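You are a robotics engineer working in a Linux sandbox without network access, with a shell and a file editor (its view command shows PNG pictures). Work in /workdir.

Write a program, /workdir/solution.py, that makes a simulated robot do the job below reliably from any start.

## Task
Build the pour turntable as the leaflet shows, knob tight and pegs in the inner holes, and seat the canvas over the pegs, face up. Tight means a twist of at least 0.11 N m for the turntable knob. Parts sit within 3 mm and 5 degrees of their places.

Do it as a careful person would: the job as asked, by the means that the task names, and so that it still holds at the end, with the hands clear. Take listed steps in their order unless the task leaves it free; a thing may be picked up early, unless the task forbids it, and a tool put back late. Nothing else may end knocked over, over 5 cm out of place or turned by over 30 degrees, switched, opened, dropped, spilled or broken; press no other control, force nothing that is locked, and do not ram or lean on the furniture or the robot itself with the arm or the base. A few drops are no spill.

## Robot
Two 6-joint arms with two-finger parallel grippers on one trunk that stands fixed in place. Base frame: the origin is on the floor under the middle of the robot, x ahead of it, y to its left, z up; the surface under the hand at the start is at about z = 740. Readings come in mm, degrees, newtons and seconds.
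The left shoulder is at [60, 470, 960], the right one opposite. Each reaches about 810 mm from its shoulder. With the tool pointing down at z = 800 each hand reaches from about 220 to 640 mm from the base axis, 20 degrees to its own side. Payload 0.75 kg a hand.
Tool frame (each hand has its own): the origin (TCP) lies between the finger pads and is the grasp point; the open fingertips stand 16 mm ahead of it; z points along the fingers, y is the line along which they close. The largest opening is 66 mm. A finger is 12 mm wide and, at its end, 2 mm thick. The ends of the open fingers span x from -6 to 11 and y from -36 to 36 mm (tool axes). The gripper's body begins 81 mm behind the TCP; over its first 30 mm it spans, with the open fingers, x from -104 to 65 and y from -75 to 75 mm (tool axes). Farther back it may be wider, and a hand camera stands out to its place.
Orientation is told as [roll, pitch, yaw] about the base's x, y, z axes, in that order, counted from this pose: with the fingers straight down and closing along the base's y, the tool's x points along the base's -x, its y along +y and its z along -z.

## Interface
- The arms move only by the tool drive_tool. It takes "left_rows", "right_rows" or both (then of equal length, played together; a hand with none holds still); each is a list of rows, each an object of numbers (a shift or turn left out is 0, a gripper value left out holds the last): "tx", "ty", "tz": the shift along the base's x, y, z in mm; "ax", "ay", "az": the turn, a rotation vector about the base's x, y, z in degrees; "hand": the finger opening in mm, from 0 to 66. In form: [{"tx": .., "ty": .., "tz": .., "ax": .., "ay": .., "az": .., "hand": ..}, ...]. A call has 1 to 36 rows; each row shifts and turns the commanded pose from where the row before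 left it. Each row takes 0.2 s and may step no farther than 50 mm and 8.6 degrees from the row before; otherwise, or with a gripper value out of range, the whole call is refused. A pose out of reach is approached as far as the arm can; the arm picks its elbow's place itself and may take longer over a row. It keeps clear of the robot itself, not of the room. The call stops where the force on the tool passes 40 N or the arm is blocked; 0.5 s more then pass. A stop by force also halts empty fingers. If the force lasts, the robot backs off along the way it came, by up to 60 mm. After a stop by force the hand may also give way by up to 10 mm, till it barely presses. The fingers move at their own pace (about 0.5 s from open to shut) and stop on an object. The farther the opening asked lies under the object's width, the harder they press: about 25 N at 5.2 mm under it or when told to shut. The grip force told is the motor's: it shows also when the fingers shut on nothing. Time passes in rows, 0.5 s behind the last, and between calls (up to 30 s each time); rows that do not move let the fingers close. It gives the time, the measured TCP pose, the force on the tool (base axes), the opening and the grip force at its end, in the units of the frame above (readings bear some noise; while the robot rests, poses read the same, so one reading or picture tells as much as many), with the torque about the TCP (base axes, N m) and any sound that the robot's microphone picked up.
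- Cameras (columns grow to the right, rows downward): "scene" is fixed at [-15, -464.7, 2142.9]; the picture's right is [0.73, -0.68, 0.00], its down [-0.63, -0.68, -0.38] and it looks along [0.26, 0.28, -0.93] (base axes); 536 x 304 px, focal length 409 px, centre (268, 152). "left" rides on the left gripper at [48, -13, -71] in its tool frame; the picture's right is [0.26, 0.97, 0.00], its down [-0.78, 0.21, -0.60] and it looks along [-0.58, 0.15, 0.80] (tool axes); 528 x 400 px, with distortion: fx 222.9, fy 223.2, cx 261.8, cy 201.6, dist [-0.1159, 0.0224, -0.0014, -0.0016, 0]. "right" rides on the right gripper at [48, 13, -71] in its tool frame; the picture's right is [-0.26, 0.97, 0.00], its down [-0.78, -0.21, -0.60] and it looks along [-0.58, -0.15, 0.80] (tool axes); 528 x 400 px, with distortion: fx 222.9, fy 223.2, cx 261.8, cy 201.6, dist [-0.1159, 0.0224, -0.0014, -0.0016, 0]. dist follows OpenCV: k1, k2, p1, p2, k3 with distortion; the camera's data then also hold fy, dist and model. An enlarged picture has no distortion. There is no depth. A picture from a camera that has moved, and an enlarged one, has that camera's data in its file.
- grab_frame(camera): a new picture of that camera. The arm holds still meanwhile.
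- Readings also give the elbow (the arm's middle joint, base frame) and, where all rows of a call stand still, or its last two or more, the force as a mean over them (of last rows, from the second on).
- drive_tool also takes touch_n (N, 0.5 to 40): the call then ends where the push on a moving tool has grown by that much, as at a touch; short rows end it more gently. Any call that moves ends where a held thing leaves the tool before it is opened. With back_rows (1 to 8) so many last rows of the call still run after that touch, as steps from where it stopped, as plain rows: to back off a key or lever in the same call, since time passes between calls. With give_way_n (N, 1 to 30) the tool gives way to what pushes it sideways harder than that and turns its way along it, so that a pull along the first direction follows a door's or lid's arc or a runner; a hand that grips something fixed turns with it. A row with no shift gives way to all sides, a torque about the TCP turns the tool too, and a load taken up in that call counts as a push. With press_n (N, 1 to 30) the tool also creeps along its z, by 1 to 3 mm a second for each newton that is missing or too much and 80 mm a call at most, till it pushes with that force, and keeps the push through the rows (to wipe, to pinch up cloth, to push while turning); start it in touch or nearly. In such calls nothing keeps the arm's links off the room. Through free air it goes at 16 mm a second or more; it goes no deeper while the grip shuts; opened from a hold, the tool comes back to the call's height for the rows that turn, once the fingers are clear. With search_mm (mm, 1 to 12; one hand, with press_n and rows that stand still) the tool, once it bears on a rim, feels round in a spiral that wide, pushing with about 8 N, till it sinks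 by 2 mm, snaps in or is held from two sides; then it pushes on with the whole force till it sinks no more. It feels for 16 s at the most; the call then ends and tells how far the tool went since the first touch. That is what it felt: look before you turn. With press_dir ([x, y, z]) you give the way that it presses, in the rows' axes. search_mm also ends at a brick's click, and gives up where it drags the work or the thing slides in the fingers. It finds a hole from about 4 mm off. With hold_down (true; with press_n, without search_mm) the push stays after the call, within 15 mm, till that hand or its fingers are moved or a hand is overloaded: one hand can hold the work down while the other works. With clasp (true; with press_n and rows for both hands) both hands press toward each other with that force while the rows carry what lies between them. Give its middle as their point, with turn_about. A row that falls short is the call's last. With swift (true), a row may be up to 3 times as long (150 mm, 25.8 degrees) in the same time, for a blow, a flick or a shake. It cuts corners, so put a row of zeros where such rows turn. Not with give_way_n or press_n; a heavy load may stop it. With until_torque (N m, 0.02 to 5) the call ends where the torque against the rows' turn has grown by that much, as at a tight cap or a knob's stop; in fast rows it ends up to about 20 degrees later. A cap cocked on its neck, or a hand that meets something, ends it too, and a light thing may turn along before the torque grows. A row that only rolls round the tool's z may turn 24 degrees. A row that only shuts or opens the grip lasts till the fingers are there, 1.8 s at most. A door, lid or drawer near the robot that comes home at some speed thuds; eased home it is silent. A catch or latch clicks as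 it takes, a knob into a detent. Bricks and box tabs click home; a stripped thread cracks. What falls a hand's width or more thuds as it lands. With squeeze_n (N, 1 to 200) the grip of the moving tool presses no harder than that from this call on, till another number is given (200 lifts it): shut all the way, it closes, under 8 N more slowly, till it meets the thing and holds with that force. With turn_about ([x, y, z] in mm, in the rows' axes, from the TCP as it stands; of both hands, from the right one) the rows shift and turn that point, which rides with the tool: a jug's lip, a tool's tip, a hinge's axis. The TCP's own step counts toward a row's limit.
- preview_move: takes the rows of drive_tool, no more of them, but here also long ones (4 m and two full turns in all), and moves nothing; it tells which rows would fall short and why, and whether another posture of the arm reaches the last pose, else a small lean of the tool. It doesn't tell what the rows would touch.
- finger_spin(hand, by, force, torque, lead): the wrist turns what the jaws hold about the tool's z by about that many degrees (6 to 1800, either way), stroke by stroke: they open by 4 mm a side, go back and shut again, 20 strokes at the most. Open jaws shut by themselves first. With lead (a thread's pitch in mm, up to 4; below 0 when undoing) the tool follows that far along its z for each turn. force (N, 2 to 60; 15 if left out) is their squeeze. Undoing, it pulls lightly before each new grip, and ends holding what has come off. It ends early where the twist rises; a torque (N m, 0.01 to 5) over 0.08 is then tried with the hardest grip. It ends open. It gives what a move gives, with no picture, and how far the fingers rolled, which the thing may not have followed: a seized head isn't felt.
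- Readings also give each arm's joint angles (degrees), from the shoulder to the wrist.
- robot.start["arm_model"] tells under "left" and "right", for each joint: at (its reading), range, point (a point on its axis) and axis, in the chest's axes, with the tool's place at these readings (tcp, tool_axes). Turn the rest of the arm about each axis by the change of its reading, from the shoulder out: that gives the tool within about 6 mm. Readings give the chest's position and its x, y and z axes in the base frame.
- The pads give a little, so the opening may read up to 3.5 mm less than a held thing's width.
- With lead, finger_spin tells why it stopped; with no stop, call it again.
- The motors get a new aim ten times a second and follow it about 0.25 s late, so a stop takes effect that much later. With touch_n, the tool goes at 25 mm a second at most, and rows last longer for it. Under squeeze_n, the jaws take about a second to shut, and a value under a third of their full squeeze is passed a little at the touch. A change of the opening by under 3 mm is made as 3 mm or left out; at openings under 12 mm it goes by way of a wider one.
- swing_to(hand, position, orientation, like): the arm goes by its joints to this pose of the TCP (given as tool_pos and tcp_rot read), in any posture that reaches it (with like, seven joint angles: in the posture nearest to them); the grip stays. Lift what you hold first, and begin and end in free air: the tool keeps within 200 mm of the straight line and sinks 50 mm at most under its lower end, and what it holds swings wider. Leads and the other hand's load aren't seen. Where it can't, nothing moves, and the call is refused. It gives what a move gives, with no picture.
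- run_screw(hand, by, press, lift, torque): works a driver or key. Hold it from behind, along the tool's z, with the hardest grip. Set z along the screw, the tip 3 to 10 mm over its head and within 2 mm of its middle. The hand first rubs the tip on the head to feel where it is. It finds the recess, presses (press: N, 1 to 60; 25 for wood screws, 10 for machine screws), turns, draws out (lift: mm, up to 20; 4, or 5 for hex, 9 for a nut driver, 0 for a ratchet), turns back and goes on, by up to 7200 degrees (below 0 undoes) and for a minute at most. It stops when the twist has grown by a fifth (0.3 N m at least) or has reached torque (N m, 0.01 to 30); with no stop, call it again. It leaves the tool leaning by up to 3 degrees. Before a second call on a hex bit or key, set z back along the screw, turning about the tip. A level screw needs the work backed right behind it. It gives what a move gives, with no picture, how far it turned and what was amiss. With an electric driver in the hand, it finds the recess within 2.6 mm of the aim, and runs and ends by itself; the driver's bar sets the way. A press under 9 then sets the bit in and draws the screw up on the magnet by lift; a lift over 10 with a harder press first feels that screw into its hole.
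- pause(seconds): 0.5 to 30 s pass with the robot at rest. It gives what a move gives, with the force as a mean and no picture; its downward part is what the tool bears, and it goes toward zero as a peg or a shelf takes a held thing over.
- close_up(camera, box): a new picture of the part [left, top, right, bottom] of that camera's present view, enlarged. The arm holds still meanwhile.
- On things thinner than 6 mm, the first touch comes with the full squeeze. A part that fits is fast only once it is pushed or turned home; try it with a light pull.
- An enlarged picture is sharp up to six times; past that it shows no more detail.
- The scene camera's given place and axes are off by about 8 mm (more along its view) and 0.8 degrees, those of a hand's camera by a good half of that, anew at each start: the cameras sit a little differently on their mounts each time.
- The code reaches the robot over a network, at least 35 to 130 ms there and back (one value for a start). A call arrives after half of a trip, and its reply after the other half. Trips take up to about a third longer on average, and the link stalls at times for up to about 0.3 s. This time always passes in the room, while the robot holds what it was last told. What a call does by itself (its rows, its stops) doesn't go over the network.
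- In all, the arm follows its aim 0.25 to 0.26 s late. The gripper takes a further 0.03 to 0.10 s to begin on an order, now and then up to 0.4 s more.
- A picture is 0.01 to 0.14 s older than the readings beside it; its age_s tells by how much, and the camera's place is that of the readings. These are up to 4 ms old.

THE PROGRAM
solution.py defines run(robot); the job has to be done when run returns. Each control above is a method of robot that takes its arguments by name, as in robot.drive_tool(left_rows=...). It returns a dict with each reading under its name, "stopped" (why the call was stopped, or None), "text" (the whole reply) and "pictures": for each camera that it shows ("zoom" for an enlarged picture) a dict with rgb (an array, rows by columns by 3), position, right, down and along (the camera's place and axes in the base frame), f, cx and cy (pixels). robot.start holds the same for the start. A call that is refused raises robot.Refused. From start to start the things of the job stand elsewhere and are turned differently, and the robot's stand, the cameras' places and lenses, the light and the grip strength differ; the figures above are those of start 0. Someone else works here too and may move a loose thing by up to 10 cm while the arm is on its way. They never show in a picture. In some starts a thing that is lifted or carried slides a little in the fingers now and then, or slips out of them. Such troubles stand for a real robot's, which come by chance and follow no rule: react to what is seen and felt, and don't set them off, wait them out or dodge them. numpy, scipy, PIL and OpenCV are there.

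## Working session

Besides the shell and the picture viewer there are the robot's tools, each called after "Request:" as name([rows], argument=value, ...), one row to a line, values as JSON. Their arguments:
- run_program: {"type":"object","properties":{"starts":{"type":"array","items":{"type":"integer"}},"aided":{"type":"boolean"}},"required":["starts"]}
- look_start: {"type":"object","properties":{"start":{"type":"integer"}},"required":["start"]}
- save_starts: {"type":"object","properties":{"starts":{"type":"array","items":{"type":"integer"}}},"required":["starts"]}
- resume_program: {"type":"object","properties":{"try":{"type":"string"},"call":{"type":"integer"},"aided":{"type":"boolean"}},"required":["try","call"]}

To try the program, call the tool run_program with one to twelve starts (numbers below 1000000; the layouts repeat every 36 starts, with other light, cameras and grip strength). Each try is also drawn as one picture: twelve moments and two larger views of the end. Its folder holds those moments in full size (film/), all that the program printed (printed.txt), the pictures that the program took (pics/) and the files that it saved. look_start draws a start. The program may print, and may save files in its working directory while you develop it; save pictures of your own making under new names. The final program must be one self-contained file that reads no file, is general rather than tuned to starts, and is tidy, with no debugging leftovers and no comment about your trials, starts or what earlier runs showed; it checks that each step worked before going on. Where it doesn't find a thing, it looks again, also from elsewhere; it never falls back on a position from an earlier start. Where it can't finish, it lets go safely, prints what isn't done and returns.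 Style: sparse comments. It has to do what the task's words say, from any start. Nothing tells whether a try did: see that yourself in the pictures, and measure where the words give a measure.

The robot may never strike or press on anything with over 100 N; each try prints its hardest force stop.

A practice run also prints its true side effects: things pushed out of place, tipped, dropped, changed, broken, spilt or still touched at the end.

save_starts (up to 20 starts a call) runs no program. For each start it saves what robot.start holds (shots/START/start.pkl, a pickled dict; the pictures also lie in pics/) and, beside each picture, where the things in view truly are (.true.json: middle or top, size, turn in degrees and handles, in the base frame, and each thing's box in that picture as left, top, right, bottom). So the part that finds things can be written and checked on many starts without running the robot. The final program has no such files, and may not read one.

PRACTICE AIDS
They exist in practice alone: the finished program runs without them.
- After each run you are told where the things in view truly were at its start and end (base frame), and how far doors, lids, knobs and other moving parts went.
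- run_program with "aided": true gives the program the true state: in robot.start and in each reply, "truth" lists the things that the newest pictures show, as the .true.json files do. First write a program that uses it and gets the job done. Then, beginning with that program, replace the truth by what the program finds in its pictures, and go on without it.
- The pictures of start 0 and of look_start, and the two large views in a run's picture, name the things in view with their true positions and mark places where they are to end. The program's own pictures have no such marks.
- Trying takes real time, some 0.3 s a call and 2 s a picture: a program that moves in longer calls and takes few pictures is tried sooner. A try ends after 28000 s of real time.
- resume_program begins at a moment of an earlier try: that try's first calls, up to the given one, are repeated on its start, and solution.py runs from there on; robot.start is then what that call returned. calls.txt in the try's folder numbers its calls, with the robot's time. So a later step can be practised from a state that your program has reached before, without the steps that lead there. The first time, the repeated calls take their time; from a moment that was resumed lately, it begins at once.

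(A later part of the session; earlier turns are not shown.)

```bash
cd /workdir && wc -l src/*.py && cat src/j_canvas.py
```

```text
   137 src/a_math.py
   139 src/b_vision.py
   193 src/c_shapes.py
   152 src/d_survey.py
   161 src/e_world.py
   249 src/f_arm.py
   432 src/g_worker.py
   327 src/h_handle.py
   447 src/i_job.py
   219 src/j_canvas.py
  2456 total


# ---------------------------------------------------------------- the canvas

# The pegs' shoulders over the arms' undersides; the canvas's height on its way; how far the fingers reach under it.
PEG_TOP, CARRY, BITE = 36.0, 140.0, 32.0
PINS = np.array([(s, t, 0) for s, t in SIGNS]) * INNER_HOLE / np.sqrt(2)
EdgeHold = collections.namedtuple('EdgeHold', 'cost side roll pitch home goal')


def edge_grip(side, roll, pitch=0, under=None):
    """The tool's pose, from the canvas, at the middle of an edge: shut, or open with a finger so far under the edge."""
    edge = spin(z=side * DEG) @ shift(x=-101.5, z=8.5 if under is None else -under)
    lower_finger = shift(x=0 if under is None else -OPEN / 2)
    return edge @ pose(facing(0, (pitch - 90) * DEG)) @ lower_finger @ spin(z=roll * DEG) @ shift(x=-PAD, z=BITE - 16)


def carried(T):
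    return shift(*T[:2, 3], TABLE + CARRY) @ spin(z=yaw_of(T))


def misfit(T, goal):
    """How far the canvas is from its seat: in height at the worst peg, and sideways."""
    off = apply(inv(goal) @ T, PINS)
    return np.abs(off[:, 2]).max(), norm(off.mean(0)[:2])


class Job(Builder):
    """The left hand carries the canvas by an edge while the right hand's camera watches from above."""

    edge = None

    def canvas_plan(self):
        """The best EdgeHold for carrying the canvas level from where it is onto the pegs."""
        canvas, arm, best = self.part['canvas'], self.left, EdgeHold(25, *[None] * 5)
        bodies = self.world.bodies([canvas])
        for side, roll, pitch in itertools.product(range(0, 360, 90), (-90, 90), (14, 20)):
            tool, grip = canvas.pose @ edge_grip(side, roll, pitch, 4), edge_grip(side, roll)
            cost = self.effort(arm, tool, bodies, OPEN, 70, 0) + (pitch - 14) / 4
            for quarter in range(4) if cost < best.cost else ():
                goal = self.part['blue arm'].pose @ shift(z=PEG_TOP) @ spin(z=(45 + 90 * quarter) * DEG)
                way = between(carried(canvas.pose) @ grip, carried(goal) @ grip, 9)
                joints = np.array([arm.joints(T) for T in [tool] + way])
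                total = (cost + max(map(arm.strain, joints)) + self.effort(arm, goal @ grip, bodies, OPEN, 3, 30)
                         + self.effort(arm, goal @ edge_grip(side, roll, 14, 12), bodies, OPEN, 60, 0))
                if (total < best.cost and np.abs(np.diff(joints, axis=0)).max() < 50 * DEG
                        and min(self.room(arm, T, bodies, 20, 17, (canvas.shape, inv(grip))) for T in way) > 10):
                    best = EdgeHold(total, side, roll, pitch, canvas.pose, goal)
        return None if best.goal is None else best

    def line_up(self):
        """Turn the cross until the canvas can be brought onto it."""
        for _ in range(4):
            edge, angle = self.best_turn(self.canvas_plan, (0, 10, -10, 20, -20, 30, -30, 40, -40))
            if edge is None:
                break
            if not angle:
                return edge
            self.turn_table(angle)
        raise Trouble('there is no way to carry the canvas to the pegs')

    def lift_canvas(self):
        canvas, arm, edge = self.part['canvas'], self.left, self.edge
        opened, grip = edge_grip(edge.side, edge.roll, edge.pitch, 4), edge_grip(edge.side, edge.roll)
        for back in (110, 60):
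            self.go(arm, canvas.pose @ opened @ shift(z=-back), width=OPEN)
            sight = self.see(arm, canvas, spread(1, 1, 2, 2))
            if sight is None or norm(gap(canvas.pose, sight.pose)[3:]) > 15:
                canvas.checked = False
                raise Trouble('the canvas is no longer where it was')
            if canvas.mark:
                self.learn(arm, canvas, sight)
        T = sight.pose @ opened
        if arm.creep(T, PINCH, T[:3, 2], pace=4) > 5 or not 9 < arm.fingers(0) < 20:
            self.release(arm, OPEN, 70)
            canvas.checked = False
            raise Trouble('the fingers did not get hold of the canvas')
        canvas.fix(arm, inv(grip))
        arm.held, arm.grip = canvas, 12
        self.carry(sight.pose, 5)

    def carry(self, T, pace=8):
        """Take the canvas to the height for carrying, above pose T."""
        arm = self.left
        moved = arm.straight(carried(T) @ inv(arm.held.local), pace)
        self.check_grip(arm)
        if not moved:
            raise Trouble(f'the left hand was stopped: {arm.stopped}')

    def watch_canvas(self):
        canvas = self.part['canvas']
        for slack in (1, 3):
            if sight := self.see(self.right, canvas, spread(2, 2, 3, 4) * slack):
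                canvas.local = inv(canvas.holder.pose) @ sight.pose
                return sight.pose
        raise Trouble('the canvas cannot be made out')

    def measure_seat(self):
        """The canvas's place on the pegs, as the right hand's camera has it."""
        sights = [self.see(self.right, self.part[kind], spread(1, 3, 1.5, 0.6)) for kind in ('blue arm', 'silver arm')]
        if not all(sights):
            self.part['base'].checked = False
            raise Trouble('the turntable is no longer as it was')
        yaw = yaw_of(self.edge.goal)
        yaw += np.mean([wrap(yaw_of(sight.pose) - yaw - np.pi / 4, np.pi / 2) for sight in sights])
        return shift(*np.mean([apply(sight.pose, (0, 0, PEG_TOP)) for sight in sights], axis=0)) @ spin(z=yaw)

    def lower_canvas(self, goal):
        canvas, arm = self.part['canvas'], self.left
        for offset in ((0, 0), (1.5, 1.5), (-1.5, -1.5), (1.5, -1.5), (-1.5, 1.5)):
            self.carry(goal)
            for height in (22, 13, -2):
                self.watch_canvas()
                arm.creep(shift(*offset, height) @ goal @ inv(canvas.local), canvas.local[:3, 3], guided=9 * (height < 0), pace=2)
                self.check_grip(arm)
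            if max(misfit(self.watch_canvas(), goal)) < 3.5:
                for _ in range(3):
                    if misfit(canvas.pose, goal)[1] > 0.9:
                        arm.settle(shift(*(goal - canvas.pose)[:2, 3]) @ arm.pose, canvas.local[:3, 3])
                        self.watch_canvas()
                return
        raise Trouble('the canvas does not go down over the pegs')

    def seat_canvas(self):
        canvas, bar, arm = self.part['canvas'], self.part['blue arm'], self.left
        if not self.is_on(canvas):
            self.place_base()
            if not self.tight:
                self.tighten()
            self.inspect(canvas)
            self.edge = self.line_up()
        self.go_view(self.right, bar, 290, slant=10)
        self.right.stays = True
        for within in (1.9, 2.2, 2.7):
            self.lift_canvas()
            self.carry(self.edge.home)
            goal = self.measure_seat()
            self.lower_canvas(goal)
            canvas.fix(bar, inv(bar.pose) @ canvas.pose)
            arm.held = None
            arm.fingers(OPEN)
            arm.straight(canvas.pose @ edge_grip(self.edge.side, self.edge.roll, 14, 12), 5)
            arm.straight(arm.tool(arm.want) @ shift(z=-60))
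            height, aside = misfit(self.watch_canvas(), goal)
            if height < 3 and aside < within:
                return
        raise Trouble('the canvas does not lie flat and centred on the pegs')

    def lay_canvas_back(self):
        canvas, arm, edge = self.part['canvas'], self.left, self.edge
        home = shift(y=self.part['battens'].middle[1] - edge.home[1, 3]) @ edge.home
        self.carry(canvas.pose)
        self.carry(home)
        arm.straight(home @ edge_grip(edge.side, edge.roll, edge.pitch, 4), 3)
        canvas.rest(home)
        arm.held = None
        arm.fingers(OPEN)
        arm.straight(home @ edge_grip(edge.side, edge.roll, edge.pitch, 12), 5)
        arm.straight(arm.tool(arm.want) @ shift(z=-70), 7)

    def empty_hands(self):
        """Put down whatever a step that went wrong has left in the hands."""
        for arm in self.arms:
            thing = arm.held
            if thing is self.part['canvas']:
                self.lay_canvas_back()
            elif thing:
                bodies, spots = self.world.bodies(), self.free_spots(thing, [arm])
                costs = [cost + self.effort(arm, T @ inv(thing.local), bodies, arm.opening, 30, 45) for cost, T in spots]
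                fits = min(costs, default=np.inf) < np.inf
                self.set_down(arm, spots[np.argmin(costs)][1] if fits else arm.source @ thing.local)
        if self.right.stays:
            self.right.stays = False
            self.go_park(self.right)

    def attempt(self, step, tries):
        """Repeat a step until it has worked."""
        for left in reversed(range(tries)):
            try:
                self.empty_hands()
                return step()
            except (Trouble, self.robot.Refused, np.linalg.LinAlgError) as trouble:
                if not left:
                    raise
                print(f'Trying again: {trouble}.')
                self.left.adrift = self.right.adrift = True

    def steps(self):
        return ([('looking the table over', self.prepare, 3), ('placing the base', self.place_base, 6),
                 ('laying things ready', self.lay_ready, 2)]
                + [(f'fitting the {kind}', functools.partial(self.stack, kind), 6) for kind in STACK if kind != 'knob']
                + [('tightening the knob', self.tighten, 6), ('setting the pegs', self.set_pegs, 12),
                   ('seating the canvas', self.seat_canvas, 6)])

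    def let_go(self, arm):
        """Lower what the hand holds until something bears it, and open the fingers."""
        if arm.held:
            arm.creep(shift(z=TABLE - arm.pose[2, 3]) @ arm.pose, PINCH, pace=4)
            self.release(arm, OPEN, 50)

    def finish(self):
        """Let go of everything and take the hands out of the way."""
        actions = [functools.partial(action, arm) for action in (self.let_go, self.go_park) for arm in self.arms]
        for action in [self.empty_hands] * 2 + actions:
                action()


def run(robot):
    job = Job(robot)
    steps = job.steps()
    try:
        while steps:
            job.attempt(*steps[0][1:])
            steps.pop(0)
        print('The turntable is built and the canvas is seated.')
    except Exception as trouble:
        print(f'Stopped: {trouble}. Not done: {", ".join(name for name, _, _ in steps)}.')
    job.finish()
```

```bash
cd /workdir && cat src/g_worker.py
```

```text
# ---------------------------------------------------------------- looking and moving about

Sight = collections.namedtuple('Sight', 'pose share q seen info')
LOOSE = ('hub', 'blue arm', 'silver arm', 'collar', 'knob', 'bearing', 'peg')
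# The room that a hand keeps on its way, before and after it is calibrated.
WIDE_BERTH, BERTH = 55.0, 20.0


def facing(yaw, lean=0.0, cant=0.0):
    """A tool's axes: yaw about the upright, cant about the level line ahead, lean about the line of closing."""
    return turn((0, 0, yaw)) @ turn((cant, 0, 0)) @ turn((0, lean, 0)) @ DOWN


def is_lying(T):
    return tilt_of(T) > 60 * DEG


def top_toward(T):
    return np.arctan2(T[1, 2], T[0, 2])


def laid(thing, xy, yaw):
    """The pose of a thing on its side, its middle at xy and its top toward yaw."""
    _, radius, height = thing.shape.high
    return shift(*xy, TABLE + radius) @ spin(z=yaw) @ spin(y=np.pi / 2) @ spin(z=np.pi / 2) @ shift(z=-height / 2)


class Worker:
    def __init__(self, robot):
        self.robot = robot
        self.arms = self.left, self.right = Arm(robot, 'left'), Arm(robot, 'right')
        self.scene = SceneCamera(robot.start['pictures']['scene'])
        self.part = {kind: Thing(kind) for kind in SHAPES if kind != 'peg'}
        self.pegs = [Thing('peg') for _ in range(4)]
        self.world = World([self.left, self.right, self.scene], list(self.part.values()) + self.pegs)
        self.part['platform'].rest(shift(z=TABLE))
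        self.margin = dict.fromkeys(self.arms, WIDE_BERTH)
        self.table_top, self.duds, self.bearings = None, [], {}

    def room(self, arm, T, bodies, far, width=None, load=None):
        """The least distance from the hand and its load to the table and the bodies."""
        points, room = arm.cloud(width, load)
        P = apply(T, points)
        return min(clearances(bodies, P, room, far).min(), (P[:, 2] - room).min() - TABLE)

    def route(self, arm, q, width):
        """The postures by which the arm gets to q through free air, over whatever is in the way."""
        start, margin, bodies = arm.want, self.margin[arm], self.world.bodies()
        room = lambda q: self.room(arm, arm.tool(q), bodies, margin, width, arm.load)
        ends = [(arm.tool(end)[:3, 3], room(end) - 4) for end in (start, q)]

        def raised(q, z):
            T = arm.tool(q)
            return q if T[2, 3] > z - 10 else arm.joints(arm.within_reach(shift(z=z - T[2, 3]) @ T))

        def lack(stops, limit=np.inf):
            if not all(stop is start or stop is q or abs(stop[4]) > 8 * DEG and arm.can_take(stop) for stop in stops):
                return np.inf
            worst = 0.0
            for a, b in zip(stops, stops[1:]):
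                for t in np.linspace(0, 1, int(np.abs(b - a) @ (500, 500, 300, 200, 200, 130) / 30) + 2)[1:]:
                    posture = a + (b - a) * t
                    p = arm.tool(posture)[:3, 3]
                    worst = max(worst, min(margin, *(c + 0.15 * norm(p - e) for e, c in ends)) - room(posture))
                    if worst > limit:
                        return worst
            return worst

        def way_out(end):
            T = arm.tool(end)
            aside = [T @ shift(z=-d) for d in (45, 90)]
            aside += [shift(*45 * turn((0, 0, a))[:, 0]) @ T for a in np.arange(8) * np.pi / 4]
            return min([end, *map(arm.joints, aside)], key=lambda out: lack([end, out, raised(out, 910)]))

        best = (np.inf, None)
        for direct in (True, False):
            if best[0] > 4:
                first, last = (start, q) if direct else (way_out(start), way_out(q))
                for z in (0, 830, 870, 910, 960, 1030, 1100):
                    if best[0] > 0:
                        stops = [start, first, raised(first, z), raised(last, z), last, q]
                        best = min(best, (lack(stops, best[0]), stops), key=lambda way: way[0])
        if best[0] > margin - 6:
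            raise Trouble(f'the {arm.name} hand has no clear way')
        return [b for a, b in zip(best[1], best[1][1:]) if b is not a]

    def go(self, arm, T=None, q=None, width=None):
        other = self.arms[arm is self.left]
        if q is None:
            q = arm.joints(T)
        if q is not arm.park and not other.stays:
            self.go_park(other)
        wide = max(arm.width, width or 0)
        if not arm.glide(self.route(arm, q, wide), hand=width):
            self.check_grip(arm)
            raise Trouble(f'the {arm.name} hand was stopped: {arm.stopped}')
        if arm.adrift and self.room(arm, arm.tool(q), self.world.bodies(), 13, wide, arm.load) > 12:
            with contextlib.suppress(self.robot.Refused):
                arm.swing(q)

    def go_park(self, arm):
        if norm(arm.want - arm.park) > 0.01:
            self.go(arm, q=arm.park)

    def check_grip(self, arm):
        if arm.held and (arm.width < arm.grip - 4 or 'left the tool' in str(arm.stopped)):
            thing, arm.held = arm.held, None
            thing.rest(self.resting(thing, thing.pose))
            raise Trouble(f'the {thing.kind} slipped out of the fingers')

    def hider(self, arm, q, thing):
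        """A test of which points, in the camera's frame, lie behind the fingers or other things."""
        C, tool = arm.camera(q), arm.tool(q)
        others = [(tool, finger_shape(round(arm.width)), 1.5)]
        for other in self.world.things:
            if other.known and other is not thing:
                T = tool @ other.local if other.holder is arm else other.pose
                way, to = unit(thing.pose[:3, 3] - C[:3, 3]), T[:3, 3] - C[:3, 3]
                if norm(np.cross(way, to)) < other.shape.radius + thing.shape.radius + 30:
                    others.append((T, other.shape, 0.7))
        others = [(inv(T) @ C, shape, grow) for T, shape, grow in others]
        return lambda P: np.any([shape.hides(M[:3, 3], apply(M, P), grow) for M, shape, grow in others], axis=0)

    def see(self, arm, thing, sigma, guesses=None, focus=None, enough=0.64):
        """Take a picture and fit the thing in it, near its supposed pose or one of the guesses."""
        guesses = guesses or [(thing.pose, sigma)]
        T, held = guesses[0][0], thing.holder is arm

        def cov_at(T, sigma):
            cov = turned_cov(T[:3, :3], sigma)
            if held:
                return turned_cov(thing.local[:3, :3], sigma)
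            if thing.mark and thing.mark.views:
                cov += turned_cov(T[:3, :3], np.sqrt(np.diag(thing.mark.cov)[3:].max()) * np.array([0, 0, 0, 1, 1, 0]))
            return cov + self.world.doubt(arm, arm.q, T)

        points = np.vstack([apply(T, thing.shape.P if focus is None else focus) for T, _ in guesses])
        picture, q = arm.snap(points, 2.5 * np.sqrt(np.diag(cov_at(*guesses[0]))[3:].max()) + 3)
        if picture is None:
            return None
        if thing.kind == 'canvas':
            picture.soften(2)
        C, hidden, best = arm.camera() if held else arm.camera(q), self.hider(arm, q, thing), None
        for T, sigma in guesses:
            fit = locate(picture, thing.shape, inv(C) @ T, cov_at(T, sigma), hidden)
            if fit:
                on_edge = is_lying(T) and thing.kind != 'peg' and not held and not (thing.checked and is_lying(thing.pose))
                fit.share += -0.1 if on_edge else 0.09 * (thing.kind == 'knob')  # the knob's fluted rim never fits closely
                fit.share -= max(60 - fit.count, 0) / 100 * (thing.mark is not None and not thing.checked and len(guesses) > 1)
                if 'arm' in thing.kind and thing.mark and not (thing.checked and not on_edge):
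                    fit.share -= 0.5 * (abs(unit(inv(fit.pose)[:3, 3])[2]) < 0.2)  # edge-on, it would fit any straight line
                if best is None or fit.share > best.share + 0.02:
                    best = fit
            if best and best.share > 0.8:
                break
        if best is None or best.share < enough:
            return None
        if not held and is_lying(C @ best.pose) and thing.kind in ('peg', 'knob'):  # its two ends look much alike
            ends = (best.pose, best.pose @ shift(z=thing.shape.high[2] + 0.4) @ spin(x=np.pi))
            fits = [locate(picture, thing.shape, T, np.diag(spread(1.5, 1.5, 1.5, 1.5) ** 2), hidden) for T in ends]
            if all(fits) and fits[1].share > fits[0].share:
                best = fits[1]
        ray = np.r_[0, 0, 0, inv(best.pose)[:3, 3]] * (0.002 + 0.2 / thing.shape.radius)
        noise = np.diag(spread(0.2, 0.2, 0.3, 0.3) ** 2) + np.outer(ray, ray)
        info = np.linalg.solve(np.eye(6) + best.info @ noise, best.info)
        return Sight(C @ best.pose, best.share, q, best.pose, info)

    def learn(self, arm, thing, sight, anew=False):
        """Add a view of a thing on the table to all others."""
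        doubt = np.diag(self.world.doubt(arm, sight.q, thing.pose) + thing.mark.cov)[3:].max()
        off = gap(thing.pose, sight.pose)
        if self.is_perched(thing, sight.pose):
            thing.rest(sight.pose, spread(20, 60, 60, 20))
        elif anew or norm(off[:3]) > 5 * DEG or norm(off[3:]) > 3 + 3 * np.sqrt(doubt) or thing.kind == 'peg':
            thing.rest(self.resting(thing, sight.pose))
        self.world.add_view(thing.mark, arm, sight.q, sight.seen, sight.info)
        self.world.adjust()
        thing.checked = True

    @staticmethod
    def resting(thing, T):
        """The pose made level and set down on what bears it."""
        if is_lying(T):
            return laid(thing, apply(T, (0, 0, thing.shape.high[2] / 2))[:2], top_toward(T))
        heights = {'peg': (0, 5), 'canvas': (CANVAS_REST,)}.get(thing.kind, (0,))
        return shift(*T[:2, 3], TABLE + min(heights, key=lambda z: abs(T[2, 3] - TABLE - z))) @ spin(z=yaw_of(T))

    def is_perched(self, thing, T):
        """Whether a thing at pose T lies or leans on something other than the table."""
        return thing.kind in LOOSE and apply(T - self.resting(thing, T), (0, 0, thing.shape.high[2] / 2))[2] > 7

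    def see_fingers(self, arm, enough):
        """Fit the fingers' edges, which tells where the camera sits on the hand."""
        shape = finger_edges(arm.width)
        picture, _ = arm.snap(apply(arm.pose, shape.P), 12)
        T = arm.pose
        J = World.slopes(arm, arm.q, T)[:, -6:]
        fit = locate(picture, shape, inv(arm.camera()) @ T, J @ np.diag(arm.sigma[-6:] ** 2) @ J.T,
                     lambda P: np.zeros(len(P), bool))
        if fit and fit.share > enough:
            noise = np.diag(spread(1, 1, 0.2, 0.4) ** 2)
            self.world.finger_views.append((arm, fit.pose, np.linalg.solve(np.eye(6) + fit.info @ noise, fit.info)))
            self.world.adjust()

    def shows(self, arm, q, thing, focus=None):
        """The share of a thing's edges that the camera would see from a posture."""
        into = inv(arm.camera(q)) @ thing.pose
        P = apply(into, thing.shape.seen_from(inv(into)[:3, 3])[0][::4] if focus is None else focus)
        return np.mean(~self.hider(arm, q, thing)(P) & (np.abs(P[:, :2]) < P[:, 2:] * (1.1, 0.85)).all(1))

    def viewpoints(self, arm, thing, distance, focus=None, slant=32):
        """Postures, with their costs, from which the camera sees the thing well."""
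        bodies, found = self.world.bodies(), []
        for yaw, lean, off in itertools.product(range(0, 360, 30), (-30, -15, 0, 18), (28, 44, 60)):
            R, sight = facing(yaw * DEG, lean * DEG), np.array([-np.sin(off * DEG), 0.1 * arm.side, np.cos(off * DEG)])
            T = pose(R, thing.middle - R @ (distance * unit(sight) + arm.mount[:3, 3]))
            q = arm.joints(T)
            cost = arm.strain(q) + ((np.arccos(-(R @ unit(sight))[2]) / DEG - slant) / 16) ** 2
            if cost < 6 and self.room(arm, T, bodies, self.margin[arm] + 1, load=arm.load) >= self.margin[arm]:
                found.append((cost + 8 * (1 - self.shows(arm, q, thing, focus)), q))
        return found

    def go_view(self, arm, thing, distance, near=None, unlike=(), **aim):
        """Go to a viewpoint near a posture and away from those that are given. False if there is none."""
        near = arm.want if near is None else near
        if not arm.held and arm.width < OPEN - 3:
            arm.fingers(OPEN)
        for distance in (distance, distance * 1.3, distance * 1.7):
            views = [(cost + 0.8 * norm(q - near) + sum(6 * np.exp(-2 * norm(q - old)) for old in unlike), q)
                     for cost, q in self.viewpoints(arm, thing, distance, **aim)]
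            if views:
                self.go(arm, q=min(views, key=lambda view: view[0])[1])
                return True
        return False

    def calibrate(self, arm, visits):
        """Look at things from several sides, and at the fingers, until the arm's errors are known."""
        good, tried = 0, []
        for thing, distance in visits * 2:
            if good >= len(visits):
                break
            views = self.viewpoints(arm, thing, distance)
            if not views:
                continue
            apart = lambda q: min([norm((q - old) * (1, 1, 1, 2, 2, 1)) for old in tried] + [2.0])
            q = min(views, key=lambda view: view[0] - 2.5 * apart(view[1]))[1]
            self.go(arm, q=q, width=OPEN)
            tried.append(q)
            sight = self.see(arm, thing, spread(0.3, 3 if thing.kind == 'canvas' else 0.1, 2, 0.5))
            if sight:
                self.learn(arm, thing, sight)
                good += 1
            if sum(view[0] is arm for view in self.world.finger_views) < 2:
                arm.fingers((56, 44)[len(tried) % 2])
                self.see_fingers(arm, 0.95 - 0.05 * len(tried))
            if not sight:
                thing.forget()
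                self.search([thing])
        if good < 3 or not any(view[0] is arm for view in self.world.finger_views):
            raise Trouble(f'the {arm.name} hand camera could not be calibrated')
        self.margin[arm] = BERTH

    def scene_pictures(self):
        data = self.robot.start['pictures']['scene']
        full = np.array(data['rgb'].shape[1::-1], float)
        C = apply(inv(self.scene.camera()), [(x, y, TABLE) for x in range(170, 801, 20) for y in range(-700, 581, 20)])
        uv = C[:, :2] / C[:, 2:] * data['f'] + (data['cx'], data['cy'])
        uv = uv[((uv > 0) & (uv < full)).all(1)]
        size = full * min(data['f'] / C[:, 2].mean() / 0.62, 1)
        low, high = uv.min(0), uv.max(0)
        for corner in itertools.product(*map(np.linspace, low, high - size, np.ceil((high - low) / size / 0.97).astype(int))):
            corner = np.clip(corner, 0, full - size)
            if ((uv > corner) & (uv < corner + size)).all(1).any():
                yield Picture(self.robot.close_up(camera='scene', box=np.r_[corner, corner + size].tolist())['pictures']['zoom'])

    def read_map(self, eye, q, pictures):
        """Place the loose things, and any that are missing, where the pictures show them."""
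        camera = eye.camera(q)
        table = TableMap(pictures, camera)
        if eye is self.scene:
            self.table_top = table.seen

        def enter(thing, T):
            if eye is self.scene:
                self.bearings[thing] = unit(apply(inv(camera) @ T, (0, 0, LOOKS.get(thing.kind, (0,))[-1])))
            still_there = thing.mark is not None and norm(thing.middle[:2] - T[:2, 3]) < 9
            if not thing.known or eye is self.scene and not (still_there and thing.checked):
                thing.rest(T)
                thing.mark.eye = table.eye
                ray = unit(inv(T @ shift(z=LOOKS.get(thing.kind, (0,))[-1] / 2))[:3, :3] @ (T[:3, 3] - camera[:3, 3]))
                info = np.zeros((6, 6))
                info[3:, 3:] = (np.eye(3) - np.outer(ray, ray)) / (2.0 if thing.kind in LOOSE + ('base',) else 5.0) ** 2
                self.world.add_view(thing.mark, eye, q, inv(camera) @ T, info)

        leaflet = self.part['leaflet']
        if leaflet.known:
            table.blank(leaflet.shape, leaflet.pose, 8, False)
        if self.part['hub'].holder is self.part['base']:
            table.masks['blue'] += table.masks['orange']
        for kind in LOOKS:
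            if kind == 'hub':
                if not leaflet.known and (T := table.leaflet()) is not None:
                    enter(leaflet, T)
                    table.blank(leaflet.shape, leaflet.pose, 8, False)
                for thing in self.world.things:
                    if thing.holder is not None and thing.known:
                        table.blank(thing.shape, thing.pose, 6)
            if kind == 'collar':
                table.blank_clutter()
            if kind != 'peg':
                thing = self.part[kind]
                if thing.holder is None and (T := table.take(kind)) is not None:
                    enter(thing, T)
        pegs = [peg for peg in self.pegs if peg.holder is None]
        spots = [T for T in (table.take('peg') for _ in range(len(pegs) + len(self.duds))) if T is not None]
        spots = [T for T in spots if all(norm(T[:2, 3] - dud) > 12 for dud in self.duds)][:len(pegs)]
        distance = lambda peg, T: norm(peg.middle[:2] - T[:2, 3]) if peg.known else 25 if eye is not self.scene else 500
        while spots:
            peg, k = min(itertools.product(pegs, range(len(spots))), key=lambda pair: distance(pair[0], spots[pair[1]]))
            enter(peg, spots.pop(k))
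            pegs.remove(peg)
        self.world.adjust()
        self.place_battens()
        for thing in self.world.things:
            if thing.kind in LOOSE and thing.handled and not thing.known and self.part['base'].known:
                self.find_fallen(thing, TableMap(pictures, camera))

    def find_fallen(self, thing, table):
        """Look on the turntable for a thing that has been in the hands; each lead is followed once."""
        base = self.part['base']
        others = [(LOOKS.get(other.kind, LOOKS[thing.kind])[0], other.shape, other.pose) for other in self.world.standing()]
        spindle = ('white', Shape(base.shape.solids[2:]), base.pose)
        T = table.find_on_top(thing.kind, others + [spindle], base.middle)
        if T is not None and all(norm(T[:2, 3] - lead) > 10 for lead in thing.leads):
            thing.leads.append(T[:2, 3])
            thing.rest(T)
            thing.mark.eye = table.eye

    def place_battens(self):
        canvas = self.part['canvas']
        if canvas.mark and not self.part['battens'].checked:
            self.part['battens'].rest(shift(*canvas.pose[:2, 3], TABLE))

    def survey(self):
        for arm in self.arms:
            self.go_park(arm)
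        self.read_map(self.scene, None, list(self.scene_pictures()))

    def search(self, missing, by_hand=False):
        """Look for things with the scene camera, then with the hands from several places."""
        if not by_hand:
            self.survey()
        for arm, waist, out in ((self.right, 60, 0), (self.left, -55, 0), (self.right, 5, 0), (self.left, -10, 0),
                                (self.right, 35, 20), (self.left, -35, 20)):
            if all(thing.known for thing in missing):
                return
            if not arm.held:
                self.go(arm, q=np.array([waist, 10 + out, 80 - out, 0, 105, 0]) * DEG, width=OPEN)
                picture, q = arm.snap(np.array([(u, v, TABLE) for u in range(150, 800, 50) for v in range(-700, 600, 50)]), 0)
                self.read_map(arm, q, [picture])
        for thing in missing:
            if not thing.known:
                raise Trouble(f'the {thing.kind} is nowhere to be seen')

    def guesses(self, thing, wide):
        """Poses that a thing on the table may have, with their spreads."""
        T, xy, bar = thing.pose, thing.middle[:2], 'arm' in thing.kind
        yaw = 3 if bar or is_lying(T) or thing.kind in ('hub', 'canvas') else 0.1
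        if self.is_perched(thing, T):
            return [(T, spread(2, yaw, wide, 2))]
        found = [(T, spread(0.5, yaw, wide, 0.6))]
        if thing.checked and wide < 5:
            return found
        if thing.kind == 'hub':
            return [(T @ spin(z=a * DEG), spread(0.5, 12, wide, 0.6)) for a in (0, 30, 60)]
        if thing.kind == 'peg':
            found = [(shift(*xy, TABLE + 2.5), spread(1, 0.1, wide, 2.5))]
        elif is_lying(T):
            found.append((shift(*xy, TABLE) @ spin(z=yaw_of(T)), found[0][1]))
        if thing.kind in LOOSE:
            yaws = yaw_of(T) / DEG + np.array([90, 270]) if bar else np.arange(0, 360, 30)
            found += [(laid(thing, xy, a * DEG), spread(1, 3 if bar else 12, wide + 2, 0.6)) for a in yaws]
        return found

    def perches(self, thing):
        """Poses that a thing may have if it has come down on top of something, with their spreads."""
        eye, middle, found = thing.mark.eye, thing.middle, []
        lifted = lambda p, rise: p + (eye - p) * rise / (eye[2] - p[2])
        if 'arm' in thing.kind:
            ends = apply(thing.pose, [(-125, 0, 6), (125, 0, 6)])
            for rises in itertools.product((0, 25, 50, 75, 100, 130), repeat=2):
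                a, b = map(lifted, ends, rises)
                x, y, z = unit(b - a)
                T = shift(*(a + b) / 2) @ spin(z=np.arctan2(y, x)) @ spin(y=-np.arcsin(z))
                found += [(T @ spin(x=roll * DEG) @ shift(z=-6), spread(5, 3, 8, 6)) for roll in (0, 90, -90)]
        else:
            slack = spread(10 if thing.kind == 'hub' else 2, 0, 0, 4)
            found = [(shift(*lifted(middle, rise) - middle) @ T, sigma + slack)
                     for T, sigma in self.guesses(thing, 6) for rise in (22, 36, 50, 64, 80)]
        bodies = self.world.bodies([thing, self.part['platform']])
        gaps = [clearances(bodies, P, np.zeros(len(P)), 20).min() for P in (apply(T, thing.shape.cloud) for T, _ in found)]
        return [guess for guess, gap_ in zip(found, gaps) if abs(gap_) < 9]

    def inspect(self, thing):
        """Make sure where a thing on the table is, and its near neighbours; look for it if it is not there."""
        tried = []
        for attempt in range(6):
            if not thing.known:
                self.search([thing], by_hand=attempt > 3)
            distance = {'base': 210, 'canvas': 260, 'hub': 190}.get(thing.kind, 200 if 'arm' in thing.kind else 160)
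            arms = sorted(self.arms, key=lambda arm: norm(thing.middle - arm.shoulder) + 60 * arm.side)
            arm = next((arm for arm in arms if not arm.held and self.go_view(arm, thing, distance, unlike=tried)), None)
            if arm:
                tried.append(arm.want)
                sight = self.see(arm, thing, None, self.guesses(thing, 6))
                if sight is None and thing.handled and thing.kind in LOOSE and (perches := self.perches(thing)):
                    sight = self.see(arm, thing, None, perches, enough=0.7)
                if sight:
                    self.learn(arm, thing, sight, anew=thing.checked)
                    for other in self.world.standing([thing]):
                        if (other.kind in LOOSE and other.mark and not other.checked
                                and other.shape.solids and norm(apply(other.pose, other.shape.cloud) - thing.middle).min() < 75):
                            if sight := self.see(arm, other, None, self.guesses(other, 4)):
                                self.learn(arm, other, sight)
                    return
            if thing.checked or attempt % 2:
                if thing.kind == 'peg' and not thing.checked and attempt > 1:
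                    self.duds.append(thing.middle[:2])
                thing.forget()
        raise Trouble(f'the {thing.kind} could not be made out')
```

```bash
cd /workdir && cat src/h_handle.py
```

```text
# ---------------------------------------------------------------- taking and placing

Hold = collections.namedtuple('Hold', 'cost arm tool width opening goal')
PINCH = np.array([PAD, 0, 8])
# The length of a push, and how far the hand falls behind when it pushes or drags.
SHOVE, FLEX = 40.0, 12.0
# How far off the middle of its battens the canvas still lies safely.
OVERHANG = 36.0
LEANS = (-60, -50, -42, -34, -26, -18, -9, 0, 12, 25, 40, 48)


def pinch(R, spot, floor):
    """The tool's pose with the spot deep between the pads and the fingertips no lower than the floor."""
    lowest = min((R @ (x - PAD, y, 0))[2] for x in (-0.5, 9.5) for y in (-12, 12))
    depth = np.clip((spot[2] + lowest - floor) / -R[2, 2], 1, 14)
    return pose(R, spot - R @ (PAD, 0, 16 - depth))


def stand_off(thing):
    """How far back along its axis the tool waits before it goes for the thing."""
    return 32 + (22 if is_lying(thing.pose) else thing.shape.high[2] - thing.grip[1])


def upright_grasps(thing, rough):
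    """Costs, tool poses and widths for pinching a thing. Rough ones only do for shifting it about."""
    T, (height, floor, width) = thing.pose, thing.grip
    if 'arm' in thing.kind:
        places, cants = ((-30, 30, -70, 70), (0, -10, 10)) if rough else ((-30, 30), (0,))
        for x, flip, lean, cant in itertools.product(places, (0, np.pi), LEANS, cants):
            unseen = x * np.cos(flip) > 0
            cost = (lean / 35) ** 2 + (cant / 12) ** 2 + (abs(x) > 50) * 2 + unseen * 1.5
            yield cost, T @ pinch(facing(flip, lean * DEG, cant * DEG), np.array([x, 0, height]), floor), width
    else:
        on_axis = thing.kind == 'knob' and not rough
        for yaw, lean in itertools.product(range(0, 360, 15), (0,) if on_axis else LEANS):
            tool = T @ pinch(facing(yaw * DEG - yaw_of(T), lean * DEG), height * UP, floor)
            yield (lean / 30) ** 2, tool @ shift(x=(PAD - 1.5) * on_axis), width


def lying_grasps(thing, rough):
    T, yaw, (height, _, width) = thing.pose, top_toward(thing.pose), thing.grip
    under = thing.middle[2] - thing.shape.high[1]
    for flip, lean in itertools.product((0, np.pi), LEANS):
        across = facing(yaw + np.pi / 2 + flip, lean * DEG)
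        if 'arm' in thing.kind:
            for x in (-33, 33) * rough:
                yield (lean / 25) ** 2, pinch(across, thing.middle + x * T[:3, 0] + 6 * UP, under + x * T[2, 0] + 11), 12
            continue
        for along, cant in itertools.product((0, -9, 4) if rough and thing.kind == 'peg' else (0,), (0, -6, 6, -12, 12)):
            R, spot = facing(yaw + flip, lean * DEG, cant * DEG), apply(T, (0, 0, height + along))
            yield (lean / 60) ** 2 + abs(cant) / 6 + abs(along) / 9, pinch(R, spot, max(under + 2, spot[2] - 8)), width
        if rough:
            yield 3 + (lean / 40) ** 2, pinch(across, thing.middle, under + 2), thing.shape.high[2]


class Handler(Worker):
    def turntable(self):
        base = self.part['base']
        return [thing for thing in self.world.things if thing is base or thing.rides_on(base)]

    def effort(self, arm, T, bodies, opening, back, rise):
        """What it costs to work at a pose, which the tool nears along its axis and from above."""
        poses = [T, T @ shift(z=-back), shift(z=rise) @ T]
        cost = 0.0
        for P in poses:
            cost = max(cost, arm.strain(arm.joints(P)))
            if cost == np.inf:
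                return cost
        points, room = arm.cloud(opening)
        P = np.vstack([apply(P, points) for P in poses + [T @ shift(z=-back / 2), shift(z=rise / 2) @ T]])
        gaps = clearances(bodies, P, np.tile(room, 5), 15)
        if gaps.min() < 1.5 or (apply(T, points)[:, 2] - room).min() < TABLE + 0.5:
            return np.inf
        looks_up = (T @ arm.mount)[2, 2] > 0
        return cost + (((15 - gaps) / 6) ** 2).sum() + 5 * looks_up

    @staticmethod
    def comes_free(thing, way, bodies):
        """Whether a thing can be lifted out along that way without meeting anything above it."""
        P = apply(thing.pose, thing.shape.cloud)
        gaps = [clearances(bodies, P + rise * way, np.zeros(len(P)), 12).min() for rise in (0, 15, 30, 45, 60)]
        return min(gaps) >= min(gaps[0] - 4, 10 if way[2] == 1 else 5)

    def holds(self, thing, arms, rough=False, bodies=None):
        """The ways in which a thing can be taken from where it is, best first."""
        bodies, found = bodies or self.world.bodies([thing]), []
        lying = is_lying(thing.pose)
        if not lying and thing.holder is None and thing.kind != 'base' and not self.comes_free(thing, UP, bodies):
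            return []
        for (cost, T, width), arm in itertools.product((lying_grasps if lying else upright_grasps)(thing, rough), arms):
            cost += sum(4 for old in thing.bad_holds if old.arm is arm and norm(gap(old.tool, T) * (50, 50, 50, 1, 1, 1)) < 15)
            for gap_, extra in ((9, 0), (5, 1.5)):
                opening = min(width + 2 * gap_, OPEN)
                effort = self.effort(arm, T, bodies, opening, stand_off(thing), 0 if lying else 45)
                if effort < np.inf and (not lying or self.comes_free(thing, -T[:3, 2], bodies)):
                    found.append(Hold(cost + extra + effort, arm, T, width, opening, None))
                if effort < 2 or arm.strain(arm.joints(T)) == np.inf:
                    break
        return sorted(found, key=lambda hold: hold.cost)

    def grip_cost(self, thing, skip, extra):
        """What the best hold of a thing would cost without some things, and with extra shapes at their poses."""
        bodies = self.world.bodies([thing, *skip]) + [(inv(T), T[:3, 3], shape) for shape, T in extra]
        return min((hold.cost for hold in self.holds(thing, self.arms, True, bodies)), default=np.inf)

    def plan(self, thing, goals, arms, rise, rough=False, limit=14):
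        """The best Hold that also lets the thing be put at one of the goals, which come with their costs."""
        bodies = self.world.bodies([thing] + [other for other in self.world.things if other.rides_on(thing)])
        best = Hold(limit, *[None] * 5)
        goals = sorted(goals, key=lambda goal: goal[0])
        places = np.array([T for _, T in goals]).reshape(-1, 4, 4)
        for hold in self.holds(thing, arms, rough):
            relative = inv(thing.pose) @ hold.tool
            wrists = (places @ relative @ (0, 0, -HAND, 1))[:, :3]
            for cost, goal in itertools.compress(goals, norm(wrists - hold.arm.shoulder) < 600):
                if hold.cost + cost >= best.cost:
                    break
                cost += hold.cost + self.effort(hold.arm, goal @ relative, bodies, hold.opening, 45, rise)
                if cost < best.cost:
                    best = hold._replace(cost=cost, goal=goal)
        return best if best.arm else None

    def approach(self, thing, hold, back):
        """Stop short of a thing and look once more. Gives the tool's pose at the thing as it is then."""
        arm, start = hold.arm, thing.pose
        self.go(arm, hold.tool @ shift(z=-back), width=OPEN)
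        if thing.holder is None:
            sight = self.see(arm, thing, None, self.guesses(thing, 2))
            if sight is None:
                thing.checked = False
                raise Trouble(f'the {thing.kind} is no longer where it was')
            self.learn(arm, thing, sight, anew=True)
        return thing.pose @ inv(start) @ hold.tool

    def take(self, thing, hold):
        """Go down to a thing and shut the fingers on it."""
        arm, T = hold.arm, self.approach(thing, hold, stand_off(thing))
        arm.fingers(hold.opening)
        arm.straight(T @ shift(z=-22), 5)
        if arm.creep(T, PINCH, T[:3, 2]) > 5.5:
            arm.straight(T @ shift(z=-stand_off(thing)))
            thing.checked = False
            thing.bad_holds.append(hold)
            raise Trouble(f'the hand did not get down to the {thing.kind}')
        arm.ease()
        width = arm.fingers(0)
        local = inv(arm.pose) @ thing.pose
        local = shift(y=-apply(inv(arm.pose) @ T, PINCH)[1]) @ local
        if not -5 < width - hold.width < 2:
            self.release(arm, hold.opening, stand_off(thing))
            thing.checked = False
            thing.bad_holds.append(hold)
            raise Trouble(f'the fingers did not get hold of the {thing.kind}')
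        thing.fix(arm, local)
        thing.handled, thing.leads = True, []
        arm.held, arm.grip, arm.opening, arm.source = thing, width, hold.opening, arm.pose

    def pick(self, thing, hold):
        """Take a thing and lift it clear."""
        arm = hold.arm
        self.take(thing, hold)
        near_spindle = norm(thing.pose[:2, 3] - self.part['base'].pose[:2, 3]) < 20
        rise = max(45, (TABLE + TIP_TOP + 15 - thing.pose[2, 3]) * near_spindle)
        way = -hold.tool[:3, 2] if is_lying(thing.pose) else UP
        for length, pace in ((12, 4), (rise - 12, 8)):
            arm.straight(shift(*length * way) @ arm.tool(arm.want), pace)
            self.check_grip(arm)
        self.see_held(arm)

    def see_held(self, arm, needed=True):
        """Measure how the thing lies in the fingers."""
        self.check_grip(arm)
        thing, sigma = arm.held, np.array([0.7 * DEG, 2.5 * DEG, 1 * DEG, 1, 0.3, 1])
        swings = np.radians([0, 12, -12, 24, -24, 36, -36])
        swung = [arm.pose @ shift(*PINCH) @ spin(y=a) @ shift(*-PINCH) @ thing.local for a in swings]
        sight = self.see(arm, thing, sigma, enough=0.78) or self.see(arm, thing, None, [(T, 2.5 * sigma) for T in swung])
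        if sight:
            thing.local = inv(arm.pose) @ sight.pose
        elif needed:
            raise Trouble(f'the {thing.kind} cannot be made out in the fingers')

    def release(self, arm, opening, back):
        """Open the fingers and draw back along the tool's axis."""
        arm.held = None
        arm.fingers(opening)
        arm.straight(arm.tool(arm.want) @ shift(z=-back), 7)

    def sink(self, arm, goal, entry=0.0, push=4.0, enough=3.0):
        """Lower the held thing until it is borne, and rub it off any rim. Gives its height over the goal then."""
        local, point = arm.held.local, arm.held.local[:3, 3]
        for _ in range(5):
            height = arm.creep(shift(z=-3) @ goal @ inv(local), point, push=push, guided=entry + 2) - 3
            self.check_grip(arm)
            if not enough < height < entry + 4 or not arm.rub(point, (2.5, 3, 3.5, 4, 4.5, 5, 5, 5)):
                break
            goal = shift(*-arm.miss(goal @ inv(local), point)[3:5]) @ goal
            entry = min(entry, height)
        return height

    def set_down(self, arm, goal):
        """Put what the hand holds on the table."""
        thing = arm.held
        self.go(arm, shift(z=25) @ goal @ inv(thing.local))
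        self.see_held(arm, needed=False)
        self.sink(arm, goal, push=2.5, enough=np.inf)
        thing.rest(self.resting(thing, thing.pose))
        self.release(arm, arm.opening, stand_off(thing))

    def free_room(self, skip, lane=None):
        """A lookup of the distance from points on the table to its edges, to all that stands on it and to a lane."""
        free = cv2.erode(self.table_top.astype(np.uint8), np.ones((9, 9)))
        cells = lambda P: np.round((np.asarray(P)[..., :2] - CORNER) / CELL).astype(np.int32)[..., ::-1]
        for thing in self.world.standing(skip):
            for solid in thing.shape.solids:
                cv2.fillConvexPoly(free, cv2.convexHull(cells(apply(thing.pose, solid.corners))), 0)
        if lane is not None:
            start, end = (tuple(cells(p).tolist()) for p in lane)
            cv2.line(free, start, end, 0, int(170 / CELL))
            cv2.circle(free, end, int(125 / CELL), 0, -1)
        room = cv2.distanceTransform(np.pad(free, 1), cv2.DIST_L2, 5)[1:-1, 1:-1] * CELL
        return lambda P: room[tuple(np.moveaxis(np.clip(cells(P)[..., ::-1], 0, np.array(MAP_SIZE) - 1), -1, 0))]

    def free_spots(self, thing, arms, lane=None):
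        """Poses on the table where the thing is in nobody's way and handy for one of the arms, with their costs."""
        base, here = self.part['base'].pose[:2, 3], thing.middle[:2]
        room, found = self.free_room([thing], lane or (base, base)), []
        lying, bar = is_lying(thing.pose), 'arm' in thing.kind
        for xy in itertools.product(range(230, 640, 22), range(-680, 560, 22)):
            reach = np.array([norm(xy - arm.shoulder[:2]) for arm in arms])
            cost = ((np.maximum(reach - 500, 0) / 60) ** 2 + (np.maximum(300 - reach, 0) / 40) ** 2).min() + norm(here - xy) / 400
            if cost > 10 or room(xy) < 25:
                continue
            for yaw in np.arange(0, 360, 30) * DEG:
                T = shift(*xy, TABLE) @ spin(z=yaw)
                gap_ = room(apply(T, thing.shape.cloud)).min() if bar else room(xy) - thing.shape.high[0]
                crowded = (max((100 if lying else 45) - gap_, 0) / (30 if lying else 15)) ** 2
                if gap_ < 14:
                    continue
                if lying and bar:  # set on an edge, it falls flat
                    found += [(cost + crowded, shift(z=7.1) @ T @ spin(x=way * 45 * DEG)) for way in (-1, 1)]
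                elif lying:
                    tools = [pose(facing(yaw + flip, 42 * DEG * np.cos(flip)), (*xy, TABLE + 15)) for flip in (0, np.pi)]
                    later = min(arm.strain(arm.joints(tool)) for arm in arms for tool in tools)
                    found += [(cost + crowded + later + 2, laid(thing, xy, yaw))] + [(cost + crowded, T)] * (thing.kind != 'peg')
                else:
                    found.append((cost + crowded, T))
        spots = []
        for cost, T in sorted(found, key=lambda spot: spot[0]):
            if len(spots) < 400 and cost < 20 and not (
                    spots and (np.abs(np.array([old for _, old in spots]) - T) < (0.3, 0.3, 0.3, 40)).all((1, 2)).any()):
                spots.append((cost, T))
        return spots

    def aside_plan(self, thing, arms, lane=None):
        return self.plan(thing, self.free_spots(thing, arms, lane), self.arms, 45, True, 30)

    def shove(self, thing, heading, length):
        """The best Hold for pushing a thing that far with two fingertips. Its cost is infinite if the way is blocked."""
        way, middle, P = turn((0, 0, heading))[:, 0], thing.middle, apply(thing.pose, thing.shape.cloud)
        support = [self.part['battens']] * (thing.kind == 'canvas')
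        bodies, others, beside = (self.world.bodies(skip) for skip in ([], [thing], [thing, *support]))
        level, width, move = TABLE + CANVAS_REST * len(support), min(thing.shape.high[0], 40), shift(*length * way)
        behind = np.r_[(middle - way * ((middle - P) @ way).max())[:2], level + 7]
        gaps = [clearances(beside, P + t * length * way, np.zeros(len(P)), 12).min() for t in (0, 0.3, 0.6, 1)]
        pushes = [Hold(np.inf, *[None] * 5)]
        if min(gaps) >= min(gaps[0], 8):
            for flip, lean, back, arm in itertools.product((0, 168, 180, 192), range(-40, 41, 8), range(11, 27, 3), self.arms):
                T = pinch(facing(heading + flip * DEG, lean * DEG), behind - back * way, level + 4)
                cost = self.effort(arm, T, bodies, width, 45, 0) + self.effort(arm, move @ T, others, width, 45, 0)
                pushes.append(Hold(cost + (lean / 35) ** 2 + (back / 20) ** 2, arm, T, width, width, move @ thing.pose))
        return min(pushes, key=lambda push: push.cost)

    def push_plan(self, thing):
        """A Hold for pushing a thing to where it can be gripped."""
        others, best = self.world.bodies([thing]), Hold(40, *[None] * 5)
        for heading in (90, 270) if 'arm' in thing.kind else range(0, 360, 30):
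            push = self.shove(thing, yaw_of(thing.pose) + heading * DEG, SHOVE)
            if push.cost < best.cost and self.free_room([thing])(push.goal[:3, 3]) > 10:
                moved = Thing(thing.kind)
                moved.rest(push.goal)
                too_far = max(min(norm(moved.middle - arm.shoulder) for arm in self.arms) - 670, 0) / 3
                cost = push.cost + min((hold.cost for hold in self.holds(moved, self.arms, True, others)), default=25 + too_far)
                best = min(best, push._replace(cost=cost), key=lambda push: push.cost)
        return best if best.arm else None

    def uncover_plan(self, thing):
        """A Hold for pushing the canvas aside on its battens, away from a thing that cannot be reached beside it."""
        canvas, skip = self.part['canvas'], [self.part['canvas'], *self.turntable()]
        if not canvas.mark or self.grip_cost(thing, skip, []) > 20:
            return None
        self.inspect(canvas)
        away = np.sign(canvas.middle[1] - thing.middle[1])
        length = OVERHANG - away * (canvas.middle[1] - self.part['battens'].middle[1])
        push = self.shove(canvas, away * np.pi / 2, length)
        if length > 8 and push.cost < 30 and self.grip_cost(thing, skip, [(canvas.shape, push.goal)]) < 25:
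            return push
        return None

    def push(self, thing, hold):
        arm, start = hold.arm, thing.pose
        T = self.approach(thing, hold, 45)
        way = hold.goal[:3, 3] - start[:3, 3]
        arm.fingers(hold.opening)
        if arm.creep(T, PINCH, T[:3, 2]) < 3:
            arm.straight(shift(*way + FLEX * unit(way)) @ arm.tool(arm.want), 4)
            thing.rest(shift(*way) @ thing.pose)
            arm.straight(shift(*-FLEX * unit(way)) @ arm.tool(arm.want))
        arm.straight(arm.tool(arm.want) @ shift(z=-45))
        thing.checked = False

    def move_aside(self, thing, arms, lane=None):
        """Bring a thing to a free spot that is handy for one of the arms, or at least out of a tight corner."""
        if not thing.checked:
            self.inspect(thing)
        if hold := self.aside_plan(thing, arms, lane):
            self.pick(thing, hold)
            self.set_down(hold.arm, hold.goal)
        elif hold := self.push_plan(thing):
            self.push(thing, hold)
        elif hold := self.uncover_plan(thing):
            self.push(self.part['canvas'], hold)
            self.inspect(self.part['canvas'])
        else:
            thing.forget()
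            raise Trouble(f'the {thing.kind} cannot be reached')
```

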